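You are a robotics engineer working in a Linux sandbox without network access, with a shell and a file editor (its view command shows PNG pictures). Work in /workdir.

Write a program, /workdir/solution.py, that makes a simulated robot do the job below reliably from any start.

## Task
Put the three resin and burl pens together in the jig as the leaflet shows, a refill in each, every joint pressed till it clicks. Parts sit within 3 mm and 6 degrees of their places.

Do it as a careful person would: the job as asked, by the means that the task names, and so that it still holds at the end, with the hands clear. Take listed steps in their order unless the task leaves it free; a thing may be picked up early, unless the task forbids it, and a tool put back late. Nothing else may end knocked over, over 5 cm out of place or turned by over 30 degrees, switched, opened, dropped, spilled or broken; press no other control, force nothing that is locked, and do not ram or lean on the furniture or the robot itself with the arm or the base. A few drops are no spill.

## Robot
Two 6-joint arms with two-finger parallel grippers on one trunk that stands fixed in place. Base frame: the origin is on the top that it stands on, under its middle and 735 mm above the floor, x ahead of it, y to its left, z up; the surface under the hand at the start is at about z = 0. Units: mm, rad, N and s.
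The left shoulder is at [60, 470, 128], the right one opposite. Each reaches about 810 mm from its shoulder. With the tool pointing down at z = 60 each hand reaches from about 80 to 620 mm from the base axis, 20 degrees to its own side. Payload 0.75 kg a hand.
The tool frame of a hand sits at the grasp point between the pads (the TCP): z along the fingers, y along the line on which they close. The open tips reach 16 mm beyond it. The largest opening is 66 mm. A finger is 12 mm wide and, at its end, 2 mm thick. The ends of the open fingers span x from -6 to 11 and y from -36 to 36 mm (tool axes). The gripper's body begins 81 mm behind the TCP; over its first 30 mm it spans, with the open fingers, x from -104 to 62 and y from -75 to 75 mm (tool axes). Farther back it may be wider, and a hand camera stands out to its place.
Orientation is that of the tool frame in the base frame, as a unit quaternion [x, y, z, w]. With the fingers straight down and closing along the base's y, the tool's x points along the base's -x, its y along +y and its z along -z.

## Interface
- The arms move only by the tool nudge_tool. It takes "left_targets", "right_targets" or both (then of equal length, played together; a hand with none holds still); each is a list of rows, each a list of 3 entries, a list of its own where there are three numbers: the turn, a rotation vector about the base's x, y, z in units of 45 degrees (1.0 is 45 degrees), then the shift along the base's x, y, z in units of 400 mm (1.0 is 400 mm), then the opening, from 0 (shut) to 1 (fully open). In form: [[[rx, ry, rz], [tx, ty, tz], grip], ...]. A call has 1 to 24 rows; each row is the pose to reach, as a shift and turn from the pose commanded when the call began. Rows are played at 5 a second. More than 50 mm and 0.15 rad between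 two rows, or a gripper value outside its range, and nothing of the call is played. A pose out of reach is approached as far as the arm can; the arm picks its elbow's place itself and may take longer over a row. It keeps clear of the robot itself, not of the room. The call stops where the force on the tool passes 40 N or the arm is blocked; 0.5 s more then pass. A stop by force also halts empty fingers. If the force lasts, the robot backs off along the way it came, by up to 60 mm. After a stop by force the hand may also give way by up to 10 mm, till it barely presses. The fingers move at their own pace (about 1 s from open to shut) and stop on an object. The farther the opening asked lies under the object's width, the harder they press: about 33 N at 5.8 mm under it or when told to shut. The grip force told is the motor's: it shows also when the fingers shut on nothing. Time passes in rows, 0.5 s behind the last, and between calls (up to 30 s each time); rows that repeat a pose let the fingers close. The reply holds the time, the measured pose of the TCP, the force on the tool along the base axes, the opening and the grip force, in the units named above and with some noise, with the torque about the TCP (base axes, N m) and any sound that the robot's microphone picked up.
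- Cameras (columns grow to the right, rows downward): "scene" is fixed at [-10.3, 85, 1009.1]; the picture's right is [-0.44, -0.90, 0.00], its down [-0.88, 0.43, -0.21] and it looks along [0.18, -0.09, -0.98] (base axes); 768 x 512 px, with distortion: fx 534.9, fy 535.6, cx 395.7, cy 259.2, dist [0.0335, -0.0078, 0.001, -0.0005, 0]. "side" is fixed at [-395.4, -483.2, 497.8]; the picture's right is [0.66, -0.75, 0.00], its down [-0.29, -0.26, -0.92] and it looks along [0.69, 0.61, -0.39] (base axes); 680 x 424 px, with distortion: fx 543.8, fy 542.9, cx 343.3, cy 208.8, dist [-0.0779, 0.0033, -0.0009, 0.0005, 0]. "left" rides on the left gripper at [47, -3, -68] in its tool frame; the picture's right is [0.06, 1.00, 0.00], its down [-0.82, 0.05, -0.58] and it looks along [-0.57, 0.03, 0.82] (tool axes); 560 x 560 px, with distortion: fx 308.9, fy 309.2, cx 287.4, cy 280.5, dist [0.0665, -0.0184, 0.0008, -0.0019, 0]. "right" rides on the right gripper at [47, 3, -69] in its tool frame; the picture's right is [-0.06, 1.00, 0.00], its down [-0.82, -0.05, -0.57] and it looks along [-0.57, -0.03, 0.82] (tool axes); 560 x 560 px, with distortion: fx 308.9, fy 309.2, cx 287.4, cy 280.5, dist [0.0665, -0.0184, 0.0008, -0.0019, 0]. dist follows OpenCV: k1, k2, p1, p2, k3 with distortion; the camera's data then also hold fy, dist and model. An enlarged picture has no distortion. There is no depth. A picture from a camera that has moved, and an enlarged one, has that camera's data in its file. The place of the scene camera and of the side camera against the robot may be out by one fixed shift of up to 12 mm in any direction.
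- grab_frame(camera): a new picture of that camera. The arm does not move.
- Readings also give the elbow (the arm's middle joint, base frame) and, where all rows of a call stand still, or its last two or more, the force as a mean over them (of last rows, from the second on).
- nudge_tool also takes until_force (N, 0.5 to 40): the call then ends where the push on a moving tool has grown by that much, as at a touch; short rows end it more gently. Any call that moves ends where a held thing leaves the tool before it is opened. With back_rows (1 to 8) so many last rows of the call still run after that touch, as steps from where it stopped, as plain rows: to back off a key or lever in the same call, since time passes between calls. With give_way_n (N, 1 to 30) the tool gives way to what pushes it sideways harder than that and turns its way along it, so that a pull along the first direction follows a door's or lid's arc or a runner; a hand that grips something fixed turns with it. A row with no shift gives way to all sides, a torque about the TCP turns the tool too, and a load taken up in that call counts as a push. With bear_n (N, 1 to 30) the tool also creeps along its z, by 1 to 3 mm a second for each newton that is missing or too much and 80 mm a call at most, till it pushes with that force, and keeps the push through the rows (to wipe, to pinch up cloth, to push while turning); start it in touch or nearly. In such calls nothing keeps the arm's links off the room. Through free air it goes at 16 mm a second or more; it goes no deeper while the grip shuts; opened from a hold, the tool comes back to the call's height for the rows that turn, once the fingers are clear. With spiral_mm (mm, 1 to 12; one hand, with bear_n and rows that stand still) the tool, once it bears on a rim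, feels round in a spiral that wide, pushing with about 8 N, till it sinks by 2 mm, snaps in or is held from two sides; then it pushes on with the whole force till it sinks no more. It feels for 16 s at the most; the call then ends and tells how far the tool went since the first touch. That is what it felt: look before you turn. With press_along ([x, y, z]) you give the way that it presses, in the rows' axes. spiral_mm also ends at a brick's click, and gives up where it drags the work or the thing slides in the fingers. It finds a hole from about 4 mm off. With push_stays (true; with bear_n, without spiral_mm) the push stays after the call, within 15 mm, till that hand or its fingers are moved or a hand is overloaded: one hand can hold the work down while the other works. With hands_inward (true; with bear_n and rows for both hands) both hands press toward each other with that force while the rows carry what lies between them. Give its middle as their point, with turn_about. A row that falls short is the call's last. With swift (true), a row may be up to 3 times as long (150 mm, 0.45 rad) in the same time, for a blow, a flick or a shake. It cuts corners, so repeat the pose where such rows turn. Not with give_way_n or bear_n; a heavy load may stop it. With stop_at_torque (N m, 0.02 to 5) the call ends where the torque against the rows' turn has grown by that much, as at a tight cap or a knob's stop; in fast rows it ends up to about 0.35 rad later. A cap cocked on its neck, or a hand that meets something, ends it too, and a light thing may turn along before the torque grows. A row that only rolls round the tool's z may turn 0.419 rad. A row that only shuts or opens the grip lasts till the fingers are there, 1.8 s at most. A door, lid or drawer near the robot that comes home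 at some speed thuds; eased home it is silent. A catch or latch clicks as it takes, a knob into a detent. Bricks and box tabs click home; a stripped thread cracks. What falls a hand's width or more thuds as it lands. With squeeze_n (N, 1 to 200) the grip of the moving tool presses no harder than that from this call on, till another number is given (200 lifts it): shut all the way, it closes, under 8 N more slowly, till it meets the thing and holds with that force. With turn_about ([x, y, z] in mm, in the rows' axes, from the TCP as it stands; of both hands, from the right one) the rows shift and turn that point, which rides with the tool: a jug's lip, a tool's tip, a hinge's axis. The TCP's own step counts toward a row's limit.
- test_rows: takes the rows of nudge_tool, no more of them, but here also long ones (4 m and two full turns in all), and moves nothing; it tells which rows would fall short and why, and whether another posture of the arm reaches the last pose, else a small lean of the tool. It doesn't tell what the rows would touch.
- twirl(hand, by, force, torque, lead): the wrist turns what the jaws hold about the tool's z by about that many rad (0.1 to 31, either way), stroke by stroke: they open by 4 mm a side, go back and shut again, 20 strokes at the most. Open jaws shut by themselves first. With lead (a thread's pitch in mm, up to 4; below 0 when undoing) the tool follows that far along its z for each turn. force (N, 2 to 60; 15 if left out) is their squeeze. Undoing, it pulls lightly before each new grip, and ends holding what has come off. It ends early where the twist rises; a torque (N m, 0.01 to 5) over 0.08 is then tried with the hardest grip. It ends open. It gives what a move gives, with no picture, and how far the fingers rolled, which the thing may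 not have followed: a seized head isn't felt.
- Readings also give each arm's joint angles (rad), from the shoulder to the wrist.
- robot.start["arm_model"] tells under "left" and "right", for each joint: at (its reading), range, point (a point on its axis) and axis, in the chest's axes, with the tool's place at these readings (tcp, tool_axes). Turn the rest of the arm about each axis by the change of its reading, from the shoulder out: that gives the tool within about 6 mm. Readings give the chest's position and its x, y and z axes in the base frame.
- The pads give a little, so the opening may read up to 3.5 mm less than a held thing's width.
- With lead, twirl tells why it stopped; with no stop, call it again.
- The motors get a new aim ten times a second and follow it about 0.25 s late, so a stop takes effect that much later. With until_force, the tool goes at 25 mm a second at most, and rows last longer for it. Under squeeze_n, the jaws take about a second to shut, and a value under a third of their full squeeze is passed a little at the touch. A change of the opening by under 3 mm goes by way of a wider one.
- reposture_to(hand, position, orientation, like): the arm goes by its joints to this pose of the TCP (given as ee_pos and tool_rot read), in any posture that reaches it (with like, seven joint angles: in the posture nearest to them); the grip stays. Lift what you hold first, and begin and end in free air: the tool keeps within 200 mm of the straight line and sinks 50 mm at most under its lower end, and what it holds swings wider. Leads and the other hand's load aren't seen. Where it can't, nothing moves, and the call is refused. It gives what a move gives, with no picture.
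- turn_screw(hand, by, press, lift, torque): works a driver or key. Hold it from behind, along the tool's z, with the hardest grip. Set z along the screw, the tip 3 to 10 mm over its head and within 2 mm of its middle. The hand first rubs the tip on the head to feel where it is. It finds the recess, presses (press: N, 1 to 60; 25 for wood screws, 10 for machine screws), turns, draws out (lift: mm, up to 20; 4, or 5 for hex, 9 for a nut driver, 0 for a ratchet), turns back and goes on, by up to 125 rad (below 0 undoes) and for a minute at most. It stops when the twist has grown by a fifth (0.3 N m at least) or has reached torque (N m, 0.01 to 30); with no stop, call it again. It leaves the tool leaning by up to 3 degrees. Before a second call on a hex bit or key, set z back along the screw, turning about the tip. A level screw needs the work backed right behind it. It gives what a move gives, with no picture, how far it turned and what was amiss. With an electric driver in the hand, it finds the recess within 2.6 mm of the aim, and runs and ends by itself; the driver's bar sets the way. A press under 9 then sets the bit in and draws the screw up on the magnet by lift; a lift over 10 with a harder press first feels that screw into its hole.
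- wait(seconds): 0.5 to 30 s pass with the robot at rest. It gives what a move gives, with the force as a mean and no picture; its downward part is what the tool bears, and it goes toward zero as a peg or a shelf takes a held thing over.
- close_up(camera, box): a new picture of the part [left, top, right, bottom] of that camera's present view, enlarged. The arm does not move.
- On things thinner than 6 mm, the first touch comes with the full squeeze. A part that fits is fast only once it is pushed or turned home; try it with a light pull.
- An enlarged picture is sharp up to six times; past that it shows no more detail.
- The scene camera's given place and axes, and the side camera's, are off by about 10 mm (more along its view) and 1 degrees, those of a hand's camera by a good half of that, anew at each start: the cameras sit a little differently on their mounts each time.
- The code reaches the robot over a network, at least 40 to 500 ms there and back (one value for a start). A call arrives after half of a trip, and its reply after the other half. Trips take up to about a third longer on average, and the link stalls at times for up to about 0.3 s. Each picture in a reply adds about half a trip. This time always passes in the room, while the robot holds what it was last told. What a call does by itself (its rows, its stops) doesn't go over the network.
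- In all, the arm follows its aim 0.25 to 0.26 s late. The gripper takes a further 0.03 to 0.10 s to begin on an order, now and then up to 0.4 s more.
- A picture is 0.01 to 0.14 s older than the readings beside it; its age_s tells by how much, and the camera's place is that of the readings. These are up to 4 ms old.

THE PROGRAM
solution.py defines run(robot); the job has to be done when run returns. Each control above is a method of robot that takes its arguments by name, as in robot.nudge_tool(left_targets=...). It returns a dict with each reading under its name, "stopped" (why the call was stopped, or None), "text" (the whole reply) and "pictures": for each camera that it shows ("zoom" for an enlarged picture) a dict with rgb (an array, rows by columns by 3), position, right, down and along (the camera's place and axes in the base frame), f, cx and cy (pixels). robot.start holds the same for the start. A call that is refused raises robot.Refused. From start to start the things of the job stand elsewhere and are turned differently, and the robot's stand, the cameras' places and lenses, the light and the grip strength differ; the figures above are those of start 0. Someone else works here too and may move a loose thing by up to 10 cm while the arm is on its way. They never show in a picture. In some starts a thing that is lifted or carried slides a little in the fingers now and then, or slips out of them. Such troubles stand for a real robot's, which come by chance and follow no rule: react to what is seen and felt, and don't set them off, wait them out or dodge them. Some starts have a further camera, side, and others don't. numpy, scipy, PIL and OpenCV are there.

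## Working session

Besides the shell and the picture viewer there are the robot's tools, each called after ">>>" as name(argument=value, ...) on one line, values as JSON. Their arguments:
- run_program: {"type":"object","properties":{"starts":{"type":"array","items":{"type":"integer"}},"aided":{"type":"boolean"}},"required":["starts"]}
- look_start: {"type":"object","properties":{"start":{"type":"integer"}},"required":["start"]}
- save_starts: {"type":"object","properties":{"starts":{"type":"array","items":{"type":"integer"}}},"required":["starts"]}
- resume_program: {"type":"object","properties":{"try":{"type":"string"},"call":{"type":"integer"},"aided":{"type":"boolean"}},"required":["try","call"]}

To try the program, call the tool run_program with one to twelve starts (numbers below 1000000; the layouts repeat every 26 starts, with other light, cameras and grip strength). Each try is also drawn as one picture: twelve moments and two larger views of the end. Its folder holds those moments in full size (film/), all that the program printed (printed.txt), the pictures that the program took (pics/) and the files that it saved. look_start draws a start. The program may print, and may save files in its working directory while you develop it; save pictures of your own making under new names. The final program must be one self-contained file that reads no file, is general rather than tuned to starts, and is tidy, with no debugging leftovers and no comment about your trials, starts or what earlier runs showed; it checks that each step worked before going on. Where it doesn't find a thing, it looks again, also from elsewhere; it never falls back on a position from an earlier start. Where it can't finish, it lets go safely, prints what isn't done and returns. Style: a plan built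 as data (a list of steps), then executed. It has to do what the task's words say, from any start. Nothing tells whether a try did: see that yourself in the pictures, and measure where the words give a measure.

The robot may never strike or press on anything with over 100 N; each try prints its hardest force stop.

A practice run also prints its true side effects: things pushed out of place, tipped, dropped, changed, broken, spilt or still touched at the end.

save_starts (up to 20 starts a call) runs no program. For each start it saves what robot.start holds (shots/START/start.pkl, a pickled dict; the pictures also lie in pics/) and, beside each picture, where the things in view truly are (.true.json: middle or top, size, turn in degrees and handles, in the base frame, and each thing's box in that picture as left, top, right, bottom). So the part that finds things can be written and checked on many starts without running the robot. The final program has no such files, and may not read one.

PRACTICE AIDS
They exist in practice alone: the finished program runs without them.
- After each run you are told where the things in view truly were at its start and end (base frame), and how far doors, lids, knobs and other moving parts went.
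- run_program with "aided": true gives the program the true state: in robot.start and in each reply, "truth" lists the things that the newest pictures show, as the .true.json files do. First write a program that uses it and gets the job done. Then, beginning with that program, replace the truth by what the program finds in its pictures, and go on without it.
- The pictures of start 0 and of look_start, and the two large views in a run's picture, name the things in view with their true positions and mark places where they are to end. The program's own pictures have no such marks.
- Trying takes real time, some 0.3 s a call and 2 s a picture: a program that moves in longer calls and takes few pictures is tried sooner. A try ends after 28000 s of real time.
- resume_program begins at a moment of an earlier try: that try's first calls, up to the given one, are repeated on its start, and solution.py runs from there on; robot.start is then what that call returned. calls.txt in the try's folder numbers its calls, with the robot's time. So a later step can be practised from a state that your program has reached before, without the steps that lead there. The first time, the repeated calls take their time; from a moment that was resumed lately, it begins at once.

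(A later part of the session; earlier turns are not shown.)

```bash
cd /workdir && cat src/a_geometry.py src/b_picture.py src/f_shapes.py src/g_arm.py
```

```text
"""Assemble the three pens in the jig, as the leaflet shows.

All places are in the board's frame (mm): x away from the robot, y to its left, z up from the
table.  Every picture is matched against a model of the board, which tells where its camera truly
is and keeps each arm calibrated.  Parts are measured in the same way, as turned shapes.
"""
import math
from dataclasses import dataclass
from itertools import permutations, product

import cv2
import numpy as np
from scipy.spatial.transform import Rotation

# ------------------------------------------------------------------------------------ geometry

UP = np.array([0.0, 0.0, 1.0])


def turn(vector):
    return cv2.Rodrigues(np.asarray(vector, float))[0]


def turn_vector(matrix):
    return Rotation.from_matrix(matrix).as_rotvec()


def unit(vectors):
    return vectors / (np.linalg.norm(vectors, axis=-1, keepdims=True) + 1e-12)


def pose(position=(0.0, 0.0, 0.0), rotation=None):
    matrix = np.eye(4)
    matrix[:3, 3] = position
    if rotation is not None:
        matrix[:3, :3] = rotation
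    return matrix


def inverse(frame):
    return pose(-frame[:3, :3].T @ frame[:3, 3], frame[:3, :3].T)


def carry(frame, points):
    return np.asarray(points, float) @ frame[:3, :3].T + frame[:3, 3]


def stepped(frame, step):
    """The frame after a step (turn, shift) given in its own axes."""
    return frame @ pose(step[3:], turn(step[:3]))


def step_between(start, end):
    relative = inverse(start) @ end
    return np.r_[turn_vector(relative[:3, :3]), relative[:3, 3]]


def shifted(frame, shift):
    return pose(shift) @ frame


def blend(start, end, share):
    return stepped(start, step_between(start, end) * share)


def lean(frame):
    """Angle of the frame's z against the vertical, in degrees."""
    return math.degrees(math.acos(np.clip(frame[2, 2], -1, 1)))


def level(frame):
    """The frame put flat on the table."""
    return pose((*frame[:2, 3], 0), turn([0, 0, math.atan2(frame[1, 0], frame[0, 0])]))


def frame_along(position, axis, heading=(1.0, 0.0, 0.0)):
    """A frame with z along the axis and x as near to the heading as it can be."""
    z = unit(np.asarray(axis, float))
    y = np.cross(z, heading)
    y = unit(y if np.linalg.norm(y) > 1e-3 else np.cross(z, [0.3, 0.5, 0.8]))
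    return pose(position, np.column_stack([np.cross(y, z), y, z]))


def hand_pose(position, heading, tilt=0.0):
    """The tool pointing down, its camera behind it as seen along the heading (degrees).

    A tilt swings the fingers forward along the heading, so that the camera comes down.
    """
    rotation = turn([0, 0, math.radians(heading)]) @ turn([0, -math.radians(tilt), 0])
    return pose(position, rotation @ np.diag([-1.0, 1.0, -1.0]))


def rolled(frame, degrees):
    """The frame turned about its own z."""
    return frame @ pose(rotation=turn(UP * math.radians(degrees)))


def advanced(frame, distance):
    """The frame moved along its own z."""
    return frame @ pose(UP * distance)


def heading_of(tool):
    """The way (degrees) that the hand's camera looks, as seen from above."""
    ahead = tool[:3, :3] @ (-1, 0, 0.6)
    return math.degrees(math.atan2(ahead[1], ahead[0]))


def spread(turn_deg, shift_mm, pivot=(0.0, 0.0, 0.0), axes=np.eye(3)):
    """Information matrix of a pose known to these standard deviations.

    They hold for turns about the pivot, and along the axes; both are given in the pose's own frame.
    """
    sigma = np.r_[np.radians(np.broadcast_to(turn_deg, 3)), np.broadcast_to(shift_mm, 3)]
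    at_pivot = np.eye(6)
    at_pivot[3:, :3] = np.cross(np.eye(3), pivot).T
    scaled = np.kron(np.eye(2), axes.T) @ at_pivot / sigma[:, None]
    return scaled.T @ scaled


# ------------------------------------------------------------------------------------ pictures

def chroma(rgb):
    """Red against green and blue against green."""
    levels = np.log(np.asarray(rgb, np.float32) + 6)
    return levels[..., ::2] - levels[..., 1:2]


class Picture:
    """A camera picture with its lens.  `told` is the reported camera pose, `pose` the true one."""

    def __init__(self, data, balance=1.0):
        self.rgb = np.asarray(data["rgb"])
        self.smooth = cv2.GaussianBlur((self.rgb * balance).astype(np.float32), (0, 0), 0.7)
        self.size = np.array(self.rgb.shape[1::-1])
        self.focal = np.array([data["f"], data.get("fy", data["f"])], float)
        self.centre = np.array([data["cx"], data["cy"]], float)
        self.distortion = np.array(data.get("dist", np.zeros(5)), float)
        axes = np.column_stack([data["right"], data["down"], data["along"]])
        self.told = pose(data["position"], Rotation.from_matrix(axes).as_matrix())
        self.pose = self.told.copy()
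        self.hidden = np.zeros(self.rgb.shape[:2], np.uint8)
        self.edge_maps = {}

    def pixels(self, points):
        """Pixels of points given in the camera's own frame."""
        depth = np.maximum(points[..., 2], 1.0)
        x, y = points[..., 0] / depth, points[..., 1] / depth
        k1, k2, p1, p2, _ = self.distortion
        r2 = np.minimum(x * x + y * y, 2.2)
        gain = 1 + k1 * r2 + k2 * r2 * r2
        bent = np.stack([x * gain + 2 * p1 * x * y + p2 * (r2 + 2 * x * x),
                         y * gain + 2 * p2 * x * y + p1 * (r2 + 2 * y * y)], -1)
        return bent * self.focal + self.centre

    def project(self, points):
        return self.pixels(carry(inverse(self.pose), points))

    def rays(self, pixels):
        lens = np.array([[self.focal[0], 0, self.centre[0]], [0, self.focal[1], self.centre[1]],
                         [0, 0, 1]])
        flat = cv2.undistortPoints(np.asarray(pixels, float).reshape(-1, 1, 2), lens,
                                   self.distortion).reshape(-1, 2)
        return unit(np.column_stack([flat, np.ones(len(flat))])) @ self.pose[:3, :3].T

    def on_level(self, pixels, height):
        rays, eye = self.rays(pixels), self.pose[:3, 3]
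        return eye + rays * ((height - eye[2]) / np.minimum(rays[:, 2:], -1e-3))

    def shows(self, pixels, border=3):
        inside = np.all((pixels > border) & (pixels < self.size - 1 - border), axis=-1)
        column, row = np.moveaxis(np.where(inside[..., None], pixels, 0).astype(int), -1, 0)
        return inside & (self.hidden[row, column] == 0)

    def sample(self, pixels, image=None):
        grid = np.asarray(pixels, np.float32)
        rows = grid.reshape(-1, grid.shape[-2], 2)
        values = cv2.remap(self.smooth if image is None else image, rows, None, cv2.INTER_LINEAR,
                           borderMode=cv2.BORDER_REPLICATE)
        return values.reshape(*grid.shape[:-1], -1)

    def patch(self, pixels, margin=0):
        """A mask of the convex hull of these pixels."""
        hull = cv2.convexHull(np.clip(pixels, -1e4, 1e4).astype(np.int32))
        mask = cv2.fillConvexPoly(np.zeros_like(self.hidden), hull, 1)
        return cv2.polylines(mask, [hull], True, 1, max(1, int(2 * margin)))

    def hide(self, pixels, margin=3):
        self.hidden |= self.patch(pixels, margin)

    def edges(self, shrink):
        """How much of an edge there is, from 0 to 1, across each of eight directions."""
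        if shrink not in self.edge_maps:
            rows, columns = self.size[::-1] // shrink
            small = cv2.resize(self.smooth[:rows * shrink, :columns * shrink], (columns, rows),
                               interpolation=cv2.INTER_AREA)
            dx, dy = (cv2.Sobel(np.log(small + 10), -1, *order) for order in ((1, 0), (0, 1)))
            change = [np.linalg.norm(dx * math.cos(angle) + dy * math.sin(angle), axis=-1)
                      for angle in np.arange(8) * math.pi / 8]
            self.edge_maps[shrink] = [
                cv2.GaussianBlur(np.clip((change[i] - 0.8 * change[i - 4]) / 0.6, 0, 1), (0, 0), 0.8)
                for i in range(8)]
        return self.edge_maps[shrink]


@dataclass
class Outline:
    """Points on a model's visible edges, in the model's frame.

    Seen from the camera, the body lies to the left of the tangent.  `contrast` weighs the colour
    channels so that the sum rises into the body; all zeros stand for any change of colour.
    """
    points: np.ndarray
    tangents: np.ndarray
    contrast: np.ndarray


@dataclass
class Match:
    pose: np.ndarray          # of the model, in the camera's frame
    information: np.ndarray   # what the picture alone tells about a step of that pose
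    found: int                # edge points that fit
    expected: int             # edge points that should show

    @property
    def share(self):
        return self.found / max(self.expected, 1)


def edge_profiles(picture, model_pose, outline, reach):
    """Edge strength across each shown outline point: points, pixels, normals, offsets, strength."""
    seen = carry(model_pose, outline.points)
    pixels = picture.pixels(seen)
    keep = picture.shows(pixels) & (seen[:, 2] > 15)
    points, pixels, contrast = outline.points[keep], pixels[keep], outline.contrast[keep]
    along = unit(picture.pixels(carry(model_pose, points + 0.05 * outline.tangents[keep])) - pixels)
    across = np.column_stack([along[:, 1], -along[:, 0]])
    offsets = np.arange(-reach - 1.0, reach + 1.01, 0.5)
    if not len(points):
        return points, pixels, across, offsets[1:-1], np.zeros((0, len(offsets) - 2))
    line = pixels[:, None] + across[:, None] * offsets[:, None]
    colour = sum(picture.sample(line + side * along[:, None]) for side in (-1.5, 0, 1.5)) / 3
    change = (colour[:, 2:] - colour[:, :-2]) / (colour.mean(1, keepdims=True) + 8)
    strength = np.where(contrast.any(1)[:, None], np.einsum("nsc,nc->ns", change, contrast),
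                        np.sqrt((change ** 2).mean(2)))
    return points, pixels, across, offsets[1:-1], strength


def pose_slopes(picture, model_pose, points, across):
    """How far each point moves across its edge, in pixels, for a step of the model's pose."""
    here = picture.pixels(carry(model_pose, points))
    sizes = np.array([1e-4] * 3 + [1e-2] * 3)
    moved = [picture.pixels(carry(stepped(model_pose, step), points)) for step in np.diag(sizes)]
    return np.column_stack([((there - here) * across).sum(1) for there in moved]) / sizes


def match_edges(picture, outline_for, guess, trust, reaches, start=None, noise=0.5, worth=200):
    """Fit a model's pose in the camera's frame to the picture's edges.

    `trust` is the information matrix of the guess, `reaches` the search widths (pixels) from
    coarse to fine, and `outline_for(eye)` gives the edges visible from a point of the model's frame.
    All edge points together count as `worth` independent ones at the most.
    """
    current = guess if start is None else start
    result = Match(current, np.zeros((6, 6)), 0, 0)
    for reach in reaches:
        outline = outline_for(inverse(current)[:3, 3])
        points, pixels, across, offsets, strength = edge_profiles(picture, current, outline, reach)
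        rows = np.arange(len(points))
        favoured = np.minimum(strength, 0.12 + 0.25 * strength) * np.exp(-0.7 * (offsets / reach) ** 2)
        peaks = (strength[:, 1:-1] >= strength[:, :-2]) & (strength[:, 1:-1] >= strength[:, 2:])
        best = (favoured[:, 1:-1] * peaks).argmax(1) + 1
        before, peak, after = (strength[rows, best + side] for side in (-1, 0, 1))
        sharp = (peak > 0.025) & (peak >= before) & (peak >= after)
        if sharp.sum() < 8:
            return Match(current, np.zeros((6, 6)), 0, len(points))
        offset = offsets[best] + 0.25 * (before - after) / np.minimum(before - 2 * peak + after, -1e-6)
        targets = (pixels + across * offset[:, None])[sharp]
        points, across = points[sharp], across[sharp]
        width = max(noise, reach / 6)
        for _ in range(4):
            misses = ((targets - picture.pixels(carry(current, points))) * across).sum(1)
            slopes = pose_slopes(picture, current, points, across)
            weights = min(0.25, worth / len(points)) / (width ** 2 + misses ** 2)
            information = slopes.T @ (slopes * weights[:, None])
            pull = slopes.T @ (weights * misses) - trust @ step_between(guess, current)
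            current = stepped(current, np.linalg.solve(information + trust, pull))
        result = Match(current, information, int((np.abs(misses) < 1.6 * width).sum()), len(rows))
    return result


def slide(picture, outline_for, guess, trust):
    """Slide a model's outline over the picture: its best score, and the pose in the camera's frame."""
    outline = outline_for(inverse(guess)[:3, 3])
    pixels = picture.pixels(carry(guess, outline.points))
    shown = picture.shows(pixels)
    if shown.sum() < 12:
        return 0.0, guess
    points, pixels = outline.points[shown], pixels[shown]
    along = picture.pixels(carry(guess, points + 0.05 * outline.tangents[shown])) - pixels
    directions = np.round(np.arctan2(-along[:, 0], along[:, 1]) * 8 / math.pi).astype(int) % 8
    middle = points.mean(0)
    slopes = pose_slopes(picture, guess, np.array([middle, middle]), np.eye(2))
    gain = np.linalg.solve(trust, slopes.T)
    wander = slopes @ gain
    shrink = max(1, round(0.4 * picture.focal[0] / carry(guess, middle)[2]))
    span = int(np.clip(3 * math.sqrt(wander.diagonal().max()) / shrink, 2, 120))
    maps = [np.pad(edges, span + 1, constant_values=0.15) for edges in picture.edges(shrink)]
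    score = sum(maps[direction][row + 1:row + 2 * span + 2, column + 1:column + 2 * span + 2]
                for direction, (column, row) in zip(directions, (pixels // shrink).astype(int)))
    shifts = np.stack(np.meshgrid(*[np.arange(-span, span + 1) * shrink] * 2), -1).reshape(-1, 2)
    score = score.ravel() / len(points) - 0.008 * (shifts @ np.linalg.inv(wander) * shifts).sum(1)
    return score.max(), stepped(guess, gain @ np.linalg.solve(wander, shifts[score.argmax()]))


def locate(picture, outline_for, guess, trust, starts=None, worth=15):
    """Fit a model near a guess.  The poses, also that of the match, are in the board's frame."""
    def seen(frame):
        return inverse(picture.pose) @ frame

    scale = picture.focal[0] / max(seen(guess)[2, 3], 60)
    noise = max(0.5, 0.08 * scale)
    reaches = [max(noise * 4, scale * reach) for reach in (2.0, 1.2, 0.7, 0.4, 0.3)]
    slid = sorted((slide(picture, outline_for, seen(start), trust) for start in starts or [guess]),
                  key=lambda scored: -scored[0])
    match = max((match_edges(picture, outline_for, seen(guess), trust, reaches, start, noise, worth)
                 for _, start in slid[:3]), key=lambda match: match.found)
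    match.pose = picture.pose @ match.pose
    return match


# ------------------------------------------------------------------------------------ the parts

class Shape:
    """A turned part: (height, radius) from its lower end to its upper, the bores of its ends, the
    heights of lines round it, the block of a clip, and the heights between which it mirrors."""
< truncated lines 337-419 >
...(0, 3.0)),
           HOLE_FLOOR, 24, 0, (32.5,), rack=(-RACK_X, 1, 20.0, 21.2))
LONG = Kind("long barrel", Shape([(0, 6.95), (14, 7.58), (28, 7.98), (43, 8.05), (58, 7.77)], (4.5, 4.5)),
            62, 8, 8, (42, 34, 51, 24, 14), resin=(0, 43))
BAND = Kind("band", Shape([(0, 3.6), (1.5, 4.2), (8, 4.2), (8.01, 7.8), (9.5, 8.3), (18.5, 8.3), (20, 7.8),
                           (20.01, 4.2), (32.5, 4.2), (34, 3.6)], (3.0, 3.0), (11.9, 12.85, 15.9, 16.85)),
            112, 8, 8, (15.5, 18), rack=(RACK_X, 1, 21.0, 8.0))
REFILL = Kind("refill", Shape([(0, 0.5), (3.5, 1.2), (5.3, 2.6), (90, 2.6), (97.3, 2.6), (98, 1.9)],
                              lines=(90,), mirrors=(9, 90)),
              62, 84, 0, (70, 50, 40), rack=(RACK_X, -1, 22.0, 30.0))
SHORT = Kind("short barrel", Shape([(0, 7.8), (14, 8.08), (28, 7.8), (42, 7.0)], (4.5, 4.5)),
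             132, 28, 14, (27, 35, 18, 10), resin=(10, 42))
CAP = Kind("clip cap", Shape([(0, 3.6), (1.5, 4.2), (8, 4.2), (8.01, 7.2), (16.7, 7.2), (20.1, 6.0), (22, 0.1)],
                             clip=((-10.65, -2.2, -23), (-8.6, 2.2, 12.7), PAINTED)),
           166, 8, 8, (14.5,), rack=(-RACK_X, -1, 47.3, 8.0))


@dataclass(eq=False)
class Part:
    kind: Kind
    colour: str
    pose: np.ndarray = None    # z along its axis, from its lower end; None while it is missing
    last: tuple = (0, 0, 0)    # where it was before it went missing
    racked: bool = False
    fitted: bool = False

    def __str__(self):
        return f"{self.colour} {self.kind.name}"

    @property
    def lying(self):
        return lean(self.pose) > 45

    @property
    def middle(self):
        return carry(self.pose, (0, 0, self.kind.shape.length / 2))

    def surface(self):
        return carry(self.pose, self.kind.shape.surface())


# ------------------------------------------------------------------------------------ moving

class Trouble(Exception):
    """Something did not go as planned; the step may be tried again."""


STIFFNESS = np.array([43.0, 265.0, 227.0, 78.0, 45.0, 10.4])   # of the joints, N m per rad
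FRICTION = np.array([4.5, 10.0, 5.5, 2.5, 3.0, 4.5]) * 1e-3    # how far they trail, rad
NIMBLE = np.array([1.0, 0.6, 1.0, 3.0, 3.0, 0.0]) * 1e-3       # their shares in a fine correction
WIDEST = 66.0
PINCH = np.array([3.3, 0.0, 12.0])   # the point of the tool that is put on a part's axis


class Servo:
    """Learns how far each soft joint's command has to lead: for gravity, always, and for friction."""

    def __init__(self):
        self.gains = np.column_stack([-5 / STIFFNESS, np.zeros(6), FRICTION])
        self.covariance = np.array([np.diag(np.square([2 / stiffness, 0.002, 0.3 * friction]))
                                    for stiffness, friction in zip(STIFFNESS, FRICTION)])

    def lead(self, leverage, direction):
        return (self.gains * np.column_stack([leverage, np.ones(6), direction])).sum(1)

    def learn(self, leverage, direction, trailed, joints):
        for j in joints:
            terms, covariance = np.array([leverage[j], 1, direction[j]]), self.covariance[j]
            covariance[1, 1] += 0.0007 ** 2
            gain = covariance @ terms / (terms @ covariance @ terms + 0.002 ** 2)
            self.gains[j] += gain * np.clip(trailed[j] - terms @ self.gains[j], -0.012, 0.012)
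            covariance -= np.outer(gain, terms @ covariance)


class Arm:
    """One arm with its hand and camera.  Poses are true ones, in the board's frame."""

    def __init__(self, robot, side):
        self.robot, self.side = robot, side
        self.linkage = Linkage(robot.start["arm_model"][side], robot.start["chest position"])
        self.servo = Servo()
        self.command = None      # the commanded joint angles, while they are known
        self.opening = WIDEST    # the commanded opening
        self.clicked = self.popped = False
        self.calibrated = False
        self.balance = np.ones(3)
        self.read(robot.start)
        self.lens = Picture(robot.start["pictures"][side])
        mount = inverse(self.linkage.tool(self.q)) @ self.lens.told
        self.calibration = Calibration(self.linkage, pose(), mount)
        self.calibrate_mount(self.lens)

    @property
    def tool(self):
        return self.calibration.tool(self.q)

    @property
    def camera(self):
        return self.calibration.camera(self.q)

    def angles(self, tool):
        """Joint angles for a pose, or None where the arm can't take it."""
        q = self.calibration.angles(tool)
        return q if self.linkage.slack(q) > 0 else None

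    def read(self, reply):
        self.joints = list(reply[f"{self.side}_joint angles"])
        rough = self.linkage.tool(np.array(self.joints)[MOVING_JOINTS] * self.linkage.signs)
        self.q = self.linkage.angles(pose(reply[f"{self.side}_ee_pos"], rough[:3, :3]))
        self.width = reply[f"{self.side}_width"]

    def lead(self, q, direction=np.zeros(6)):
        return self.servo.lead(self.linkage.leverage(q), direction)

    def anchor(self):
        """Command the pose that the arm is in, so that later shifts start from a known command."""
        if self.command is None:
            command = self.q + self.lead(self.q)
            tool = self.linkage.tool(command)
            self.read(self.robot.reposture_to(
                hand=self.side, position=tool[:3, 3].tolist(), like=self.joints,
                orientation=Rotation.from_matrix(tool[:3, :3]).as_quat().tolist()))
            self.command = command

    def play(self, commands):
        for first in range(0, len(commands), 24):
            self.anchor()
            batch, before, start = commands[first:first + 24], self.q, self.linkage.tool(self.command)
            rows = [[(turn_vector(tool[:3, :3] @ start[:3, :3].T) / (math.pi / 4)).tolist(),
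                     ((tool - start)[:3, 3] / 400).tolist(), self.opening / WIDEST]
                    for tool in map(self.linkage.tool, batch)]
            reply = self.robot.nudge_tool(**{f"{self.side}_targets": rows})
            self.read(reply)
            note("play", self, reply, batch)  # DEV
            self.calibration.travelled(self.q - before)
            self.clicked |= any(sound in reply["text"] for sound in ("snap", "click"))
            self.popped |= "heard: pop" in reply["text"]
            changed = any(words in reply["text"] for words in ("now the measured", "out of reach"))
            self.command = None if changed or reply["stopped"] else batch[-1]
            if reply["stopped"]:
                raise Trouble(f"the {self.side} arm was stopped ({reply['stopped']})")

    def follow(self, path, free=True):
        """Go along joint angles, leading each joint by what gravity and friction take from it."""
        points, commands = [self.q, *path], []
        for k, q in enumerate(path):
            ahead = points[min(k + 4, len(path))] - points[max(0, min(k, len(path) - 8))]
            direction = np.clip(ahead / 0.002, -1, 1)
            commands.append(q + self.lead(q, direction))
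        self.play(commands + commands[-1:] * 2 + [path[-1] + self.lead(path[-1])])
        if free:
            moved = (np.abs(direction) == 1) & ((self.q - points[0]) * direction > 0.004)
            note("learn", self, direction, commands[-1] - self.q, moved, self.lead(self.q, direction), points[0])  # DEV
            self.servo.learn(self.linkage.leverage(self.q), direction, commands[-1] - self.q,
                             np.flatnonzero(moved))

    def between(self, start, end, eased=False):
        """Joint angles from start to end, close enough together to be played as rows."""
        count = 4 if eased else 1
        while True:
            shares = np.linspace(0, 1, count + 1)
            path = start + np.outer((1 - np.cos(math.pi * shares)) / 2 if eased else shares, end - start)
            tools = [self.linkage.tool(q) for q in path]
            steps = np.array([step_between(a, b) for a, b in zip(tools, tools[1:])])
            excess = max(np.linalg.norm(steps[:, 3:], axis=1).max() / 38,
                         np.linalg.norm(steps[:, :3], axis=1).max() / 0.12)
            if excess <= 1:
                return list(path[1:])
            count = math.ceil(count * excess)

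    def line(self, goal, pace=3.0, free=True):
        """Move the tool straight to a pose, by `pace` mm a row."""
        start = self.tool
        step = step_between(start, goal)
        count = math.ceil(max(np.linalg.norm(step[3:]), 200 * np.linalg.norm(step[:3]), 3 * pace) / pace)
        path = [self.calibration.angles(blend(start, goal, k / count)) for k in range(1, count + 1)]
        if any(q is None for q in path) or np.abs(np.diff([self.q, *path], axis=0)).max() > 0.3:
            raise Trouble(f"the {self.side} arm can't go straight there")
        self.follow(path, free)

    def slopes(self, q, point):
        """How a point of the tool moves with each joint, in mm per rad."""
        frames = self.linkage.frames(q)
        place = carry(frames[-1], point)
        return self.calibration.origin()[:3, :3] @ np.column_stack(
            [np.cross(frame[:3, 2 if i in (0, 3, 5) else 1], place - frame[:3, 3])
             for i, frame in enumerate(frames)])

    def inch(self, step, eagerness=1.0):
        """Turn some joints by a small step, while the others stand still."""
        self.anchor()
        direction = np.sign(step) * (np.abs(step) > 0.0005)
        rest = np.where(direction != 0, self.q + self.lead(self.q), self.command)
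        friction = (self.lead(self.q, direction) - self.lead(self.q)) * eagerness
        step = step * np.abs(direction)
        shares = np.linspace(0, 1, 3 + int(np.abs(step).max() / 0.003))
        self.play([rest + 0.6 * friction] + [rest + friction + share * step for share in (*shares[1:], 1, 1)]
                  + [rest + step])

    def lift_step(self, height):
        """The step of the shoulder alone that lifts the tool so far."""
        return np.eye(6)[1] * height / self.slopes(self.q, PINCH)[2, 1]

    def settle(self, goal, point=PINCH, aside=0.7, upward=1.3):
        """Bring a point of the tool to where the goal has it.  Tells whether it got near enough."""
        eagerness, weights = np.ones(6), np.array([1, 1, 0.3])
        for tries in range(15):
            miss, before = carry(goal, point) - carry(self.tool, point), self.q
            note("settle", miss)  # DEV
            easing = 1 + max(0, tries - 8) / 10
            near = np.linalg.norm(miss[:2]) < aside * easing
            if near and abs(miss[2]) < upward * easing:
                return True
            if np.linalg.norm(miss[:2]) > 4:
                self.line(goal, 1.0)
                continue
            if near or abs(miss[2]) > upward + 1:
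                step = self.lift_step(0.8 * miss[2])
            else:
                slopes = weights[:, None] * self.slopes(self.q, point) * NIMBLE
                step = NIMBLE * (slopes.T @ np.linalg.solve(slopes @ slopes.T + 0.04 * np.eye(3), miss * weights))
            self.inch(step, eagerness)
            done, asked = (self.q - before) * np.sign(step), np.abs(step)
            eagerness += (asked > 0.0005) * (0.2 * (done < 0.3 * asked) - 0.2 * (done > asked + 0.002))
        return False

    def bear(self, goal, point, force, extra=0.0):
        """Push with a force (N, a vector) at a point of the tool, which is to stay at the goal.

        Returns by how much the joints miss the goal; `extra` is added to their commands.
        """
        q = self.calibration.angles(goal)
        if q is None:
            raise Trouble(f"the {self.side} arm can't press there")
        twist = force @ self.slopes(q, point) / 1000 / STIFFNESS
        command = q + self.lead(q, np.clip(twist / 0.004, -1, 1)) + twist + extra
        self.anchor()
        halfway = (self.command + command) / 2
        self.play(self.between(self.command, halfway) + self.between(halfway, command))
        return q - self.q

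    def grip(self, opening):
        self.opening = opening
        self.anchor()
        self.play([self.command] * 2)

    def picture(self, box=None):
        reply = (self.robot.grab_frame(camera=self.side) if box is None
                 else self.robot.close_up(camera=self.side, box=[float(edge) for edge in box]))
        picture = Picture(reply["pictures"][self.side if box is None else "zoom"], self.balance)
        self.q = self.linkage.angles(picture.told @ inverse(self.calibration.told_mount))
        picture.pose = self.camera
        hide_fingers(picture, self.calibration.mount(), self.width)
        note("picture", self, picture, box)  # DEV
        return picture

    def close_up(self, points):
        """An enlarged picture of these points."""
        pixels = self.lens.pixels(carry(inverse(self.camera), points))
        low, high = np.clip([pixels.min(0), pixels.max(0)], 0, self.lens.size)
        half = np.clip((high - low).max() / 2 + 12, self.lens.size.min() / 12, self.lens.size.min() / 2 - 1)
        middle = np.clip((low + high) / 2, half, self.lens.size - 1 - half)
        return self.picture([*(middle - half), *(middle + half)])

    def calibrate_mount(self, picture):
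        """Learn how the camera sits on the hand from where it sees the fingers."""
        def fingers(state):
            return inverse(self.calibration.mount(state))

        outline = finger_outline(self.width)
        guess, _, trust = self.calibration.predict(fingers)
        matches = [match_edges(picture, lambda eye: outline, guess, trust, (20, 12, 6, 3, 2),
                               shifted(guess, (x, y, z)))
                   for x in (-8, 0, 8) for y in (-8, 0, 8) for z in range(-28, 29, 7)]
        note("fingers", self.side, max(m.share for m in matches))  # DEV
        self.calibration.correct(fingers, max(matches, key=lambda match: match.found))

    def look(self):
        """A picture by which the arm is calibrated against the board."""
        def board(state):
            return inverse(self.calibration.camera(self.q, state))

        picture = self.picture()
        guess, _, trust = self.calibration.predict(board)
        match = match_edges(picture, board_outline, guess, trust, (10, 6, 4, 3, 2))
        if not self.calibrated or match.share < 0.7:
            match = search_board(picture, guess, trust, 0.05 if self.calibrated else 0.16)
        before = self.tool  # DEV
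        if match.share > 0.3 and match.found > (30 if self.calibrated else 80):
            self.calibration.correct(board, match)
            picture.pose = self.camera
            balance = white_balance(picture)
            if balance is not None:
                balance = self.balance + (balance - self.balance) * (0.2 if self.calibrated else 1)
                picture.smooth *= balance / self.balance
                self.balance = balance
            self.calibrated = True
        note("look", self, picture, match, step_between(before, self.tool))  # DEV
        return picture
```

```bash
cd /workdir && cat src/l_work.py src/m_run.py exp/r5.py
```

```text
# ------------------------------------------------------------------------------------ the work

PRESSES = (3, 6, 9, 12, 14, 16, 18, 20, 23, 26, 29)   # N


class Handler:
    """Takes parts up and puts them down."""

    def __init__(self, bench):
        self.bench = bench

    def fetch(self, part, pen):
        """Get a part into a hand, in a hold that suits its seat."""
        planner = Planner(self.bench, part, pen)
        grip = planner.direct(part)
        if grip is None:
            grip, rest = planner.relay()
            if grip is None:
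                raise Trouble("no way to take it")
            self.take(part, grip)
            self.put_down(part, rest)
            grip = Planner(self.bench, part, pen).direct(part)
            if grip is None:
                raise Trouble("no way to take it")
        self.take(part, grip)

    def take(self, part, grip):
        bench, arm = self.bench, grip.arm
        note("take", str(part), arm.side, getattr(grip, "what", None), "roll", grip.roll, "cost", round(grip.cost, 2))  # DEV

        def tool():
            return tool_for(part.pose, grip.hold, grip.roll)

        arm.grip(grip.opening)
        _, picture = bench.view(part.middle, 190, heading_of(tool()), [arm], sight=BEFORE, tilt=10)
        bench.confirm(part, picture, 3)
        bench.travel(arm, advanced(tool(), -HOVER))
        bench.confirm(part, arm.close_up(part.surface()), 1.5)
        self.grasp(part, grip)
        arm.line(shifted(arm.tool, part.pose[:3, 2] * rise(part) if part.racked else UP * rise(part)), 2.5, free=False)
        part.racked = False

    def grasp(self, part, grip):
        """From just before a part, reach round it and shut the fingers."""
        bench, arm = self.bench, grip.arm
        tool = tool_for(part.pose, grip.hold, grip.roll)
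        arm.line(advanced(tool, -3), 3)
        arm.line(tool, 1)
        arm.settle(tool, aside=0.9)
        hold = inverse(arm.tool) @ rolled(part.pose, grip.roll)
        pinch = carry(inverse(hold), PINCH)[2]
        arm.grip(0)
        note("width", arm.width, "hold error", step_between(grip.hold, hold)[3:])  # DEV
        if not -4.5 < arm.width - 2 * part.kind.shape.radius_at(pinch) < 2 or arm.width < 2:
            arm.grip(grip.opening)
            arm.line(advanced(arm.tool, -HOVER))
            raise Trouble("the grip missed")
        bench.held, bench.holder = part, arm
        bench.hold = shifted(hold, (0, -carry(hold, UP * pinch)[1], 0))

    def let_go(self):
        """Open the fingers round the held part, which stays where it is, and draw the hand back."""
        bench = self.bench
        arm, part = bench.holder, bench.held
        part.pose = arm.tool @ bench.hold
        arm.grip(2 * part.kind.shape.radius + RELEASE)
        bench.held = bench.holder = None
        arm.line(advanced(arm.tool, -HOVER), 3)
        arm.command = None

    def put_down(self, part, rest):
        bench, arm = self.bench, self.bench.holder
        bench.view(rest.frame[:3, 3], 190, heading_of(tool_for(rest.frame, bench.hold, rest.roll)), [arm], sight=ASIDE)
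        bench.measure_hold(arm.close_up(carry(arm.tool @ bench.hold, part.kind.shape.surface())), 3)
        tool = tool_for(rest.frame, bench.hold, rest.roll)
        bench.travel(arm, shifted(tool, UP * 20))
        arm.line(shifted(tool, UP * 3), 2)
        arm.inch(arm.lift_step(tool[2, 3] - 1.5 - arm.tool[2, 3]))
        self.let_go()
        part.pose = rest.frame


class Fitter(Handler):
    """Puts the part that a hand holds into its seat."""

    def __init__(self, bench, pen):
        super().__init__(bench)
        self.pen, self.arm, self.part, self.kind = pen, bench.holder, bench.held, bench.held.kind
        self.base = next((part for part in bench.pen(pen)[::-1] if part.kind is not REFILL), None)
        self.roll = 0

    @property
    def upright(self):
        return self.bench.upright(self.kind, self.pen)

    @property
    def seat(self):
        """Where the part belongs in its pen, as that leans now."""
        frame = advanced(self.base.pose, self.kind.seat - self.base.kind.seat) if self.base else self.upright
        return frame_along(frame[:3, 3], frame[:3, 2], self.bench.jig[:3, 0])

    @property
    def end(self):
        """The part's lower end, in the tool's frame."""
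        return self.bench.hold[:3, 3]

    def tool(self, seat, height):
        return tool_for(advanced(seat, height), self.bench.hold, self.roll)

    def offset(self, seat):
        """Where the part's lower end is, as seen from a seat."""
        return carry(inverse(seat), carry(self.arm.tool, self.end))

    def points(self, high=999.0):
        return carry(self.arm.tool @ self.bench.hold, self.kind.shape.surface(high=high))

    def fit(self):
        self.approach()
        self.arm.clicked = False
        for _ in range(4):
            self.aim()
            if self.enter() and (not self.kind.tight or self.press()):
                break
            self.arm.inch(self.arm.lift_step(self.kind.entry + 8 - self.offset(self.seat)[2]))
        else:
            raise Trouble("it does not go in")
        self.part.fitted = True
        if self.kind is REFILL:
            self.let_go()
            self.part.pose = self.seat
            self.arm.close_up(np.vstack([self.base.surface(), self.part.middle + 49 * UP]))  # DEV
        else:
            self.straighten()

    def choose_roll(self):
        obstacles = self.bench.obstacles(but=self.bench.pen(self.pen))
        cost, self.roll = best_roll(self.arm, self.kind, self.seat, self.bench.hold, obstacles)
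        note("put", "roll", self.roll, "cost", round(cost, 2))  # DEV
        return cost < math.inf

    def approach(self):
        """Look at the jig, the pen and the held part, and go over the seat."""
        bench, arm = self.bench, self.arm
        self.choose_roll()
        _, picture = bench.view(carry(self.seat, UP * self.kind.entry), 230 if self.kind is REFILL else 190,
                                heading_of(self.tool(self.seat, 0)), [arm], sight=ASIDE, tilt=12)
        if not bench.measure_hold(arm.close_up(self.points()), 2.5):
            raise Trouble("it sits badly in the fingers")
        bench.screen(picture, bench.jig[:3, 3])
        if not bench.find_jig(picture):
            raise Trouble("the jig is not where it was")
        if self.base and not bench.measure(self.base, arm.close_up(self.base.surface()), 1.5):
            raise Trouble("its pen is not as it was")
        if not self.choose_roll():
            raise Trouble("it sits badly in the fingers")
        tilt = 180 - lean(bench.hold)
        bench.travel(arm, self.tool(self.seat, self.kind.entry + np.interp(tilt, (10, 45), (24, 12))))

    def look(self, wander):
        """Measure the held part and the pen under it in one picture."""
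        bench = self.bench
        mouth = self.base.surface() if self.base else carry(self.seat, UP * self.kind.entry) + 12 * np.eye(3)
        picture = self.arm.close_up(np.vstack([self.points(45), mouth]))
        if not bench.measure_hold(picture, wander):
            raise Trouble("it slid in the fingers")
        if self.base:
            bench.measure(self.base, picture, wander)

    def aim(self):
        """Bring the part's lower end just over the mouth of the pen."""
        self.look(1.0)
        self.arm.line(self.tool(self.seat, self.kind.entry + 6), 2)
        self.look(0.5)
        self.arm.settle(self.tool(self.seat, self.kind.entry + 3), self.end, upward=1.8)
        self.arm.close_up(np.vstack([self.points(15), carry(self.seat, UP * (self.kind.entry - 12))]))  # DEV

    def enter(self):
        """Lower the part as far as it goes without force.  Tells whether it went in."""
        arm, kind = self.arm, self.kind
        loose = kind.entry > kind.tight
        for _ in range(2):
            arm.inch(arm.lift_step(kind.entry - (8 if loose else 4) - self.offset(self.seat)[2]))
            note("dip", self.offset(self.seat))  # DEV
            if self.offset(self.seat)[2] < kind.entry - (5 if loose else -0.5):
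                break
        else:
            return not loose
        if loose:
            goal = self.tool(self.seat, kind.tight + 3) if kind.tight else self.tool(self.upright, 8 if kind is REFILL else 2)
            arm.line(goal, 2, free=False)
            if kind is not REFILL:
                arm.settle(goal, self.end, 1.0, 1.8)
                arm.inch(arm.lift_step(kind.tight - 1 - self.offset(self.seat)[2]))
            note("lowered", self.offset(self.seat))  # DEV
        return True

    def press(self):
        """Push the part along the pen with more and more force.  Tells whether it clicked."""
        arm, extra = self.arm, np.zeros(6)

        def bear(seat, force):
            miss = arm.bear(self.tool(seat, self.offset(seat)[2]), self.end, -force * seat[:3, 2], extra)
            note("bear", force, self.offset(seat), "pinch", carry(inverse(seat), carry(arm.tool, PINCH))[:2], miss * 1e3, arm.width)  # DEV
            extra[:] = extra + 0.3 * miss if force > 5 else 0

        for force in PRESSES:
            height = self.offset(self.seat)[2]
            if height < -7 or (force > 20 and height > self.kind.tight - 4):
                break
            bear(self.seat, force)
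            if arm.clicked:
                for more in (force + 3, max(force + 3, 12), 6):
                    bear(self.upright, more)
                break
        extra[:] = 0
        bear(self.upright if arm.clicked else self.seat, 0)
        return arm.clicked

    def straighten(self):
        """Let go with the pen upright; take it again as long as it leans."""
        bench, arm, part = self.bench, self.arm, self.part
        top = UP * self.kind.shape.length
        grip = Grip(0, arm, bench.hold, self.roll, 2 * self.kind.shape.radius + RELEASE)
        for attempt in range(4):
            if attempt:
                self.grasp(part, grip)
            arm.settle(self.tool(self.upright, self.offset(self.upright)[2]), aside=0.7 if self.kind is CAP else 1.2, upward=2.5)
            self.let_go()
            part.pose = self.upright
            if not bench.measure(part, arm.close_up(part.surface()), 1.5):
                raise Trouble("it is not in its seat")
            off = carry(inverse(self.upright), carry(part.pose, top)) - top
            note("stands", off)  # DEV
            if np.linalg.norm(off[:2]) < (1.4 if self.kind is CAP else 2.5):
                break


# ------------------------------------------------------------------------------------ the plan

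PLAN = [(kind, pen) for kind in (NIB, LONG, BAND, REFILL, SHORT, CAP) for pen in PENS]


def work(bench):
    for kind, pen in PLAN:
        part = bench.part(kind, pen)
        for _ in range(4):
            if part.fitted:
                break
            note("checkpoint", bench, str(part))  # DEV
            try:
                if bench.held is None:
                    if part.pose is None:
                        bench.sweep([part], part.last)
                    Handler(bench).fetch(part, pen)
                    note("checkpoint", bench, str(part) + " held")  # DEV
                Fitter(bench, pen).fit()
            except Trouble as trouble:
                print("TROUBLE", part, trouble)
                if part.pose is not None or not kind.resin:
                    note("checkpoint", bench, "trouble")  # DEV
                    return
        if not part.fitted:
            return
    for arm in bench.arms:
        bench.park(arm)


def run(robot):
    if "STATE" in globals():  # DEV
        return work(thaw(STATE, robot, {}))  # DEV
    bench = Bench(robot)
    bench.survey()
    work(bench)

def run(robot):
    bench = thaw(STATE, robot, {})
    for p in bench.parts:
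        if p.kind is REFILL: p.pose = pose((RACK_X, -RACK_Y[list(PENS).index(p.colour)], 22))
    for pen in PENS:
        part = bench.part(REFILL, pen)
        Handler(bench).fetch(part, pen); note("checkpoint", bench, "held")
        f = Fitter(bench, pen); arm = f.arm; f.approach()
        f.points = lambda high=0: Fitter.points(f)
        d = np.array([math.cos(math.radians(heading_of(arm.tool))), math.sin(math.radians(heading_of(arm.tool))), 0]); n = np.cross(UP, d)
        def at(h, o): return shifted(f.tool(f.seat, 84 + h), o*d)
        f.look(1.0); res = []
        for o in (2.8, 2.0, 1.2, -1.2, -2.0, -2.8, 0):
            arm.line(at(6, o), 2)
            if o in (2.8, -1.2, 0): f.look(0.5)
            arm.settle(at(3, o), f.end, 0.5, 1.8); a = f.offset(f.seat)
            arm.inch(arm.lift_step(84 - 6 - a[2])); b = f.offset(f.seat)
            print('TRY', pen, o, 'before', np.array([a@d, a@n, a[2]-84]), 'after', np.array([b@d, b@n, b[2]-84]))
            if o: arm.inch(arm.lift_step(84 + 6 - b[2]))
        arm.line(f.tool(f.upright, 84-26), 1.5, free=False); print('TRY lowered', f.offset(f.upright), CALLS[0])
        part.fitted = True; f.let_go(); part.pose = f.seat
        bench.measure(part, arm.close_up(np.vstack([f.base.surface(), part.middle + 49 * UP])), 1.5)
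        bench.measure(f.base, arm.close_up(f.base.surface()), 1.5)
    for arm in bench.arms: bench.park(arm)
```

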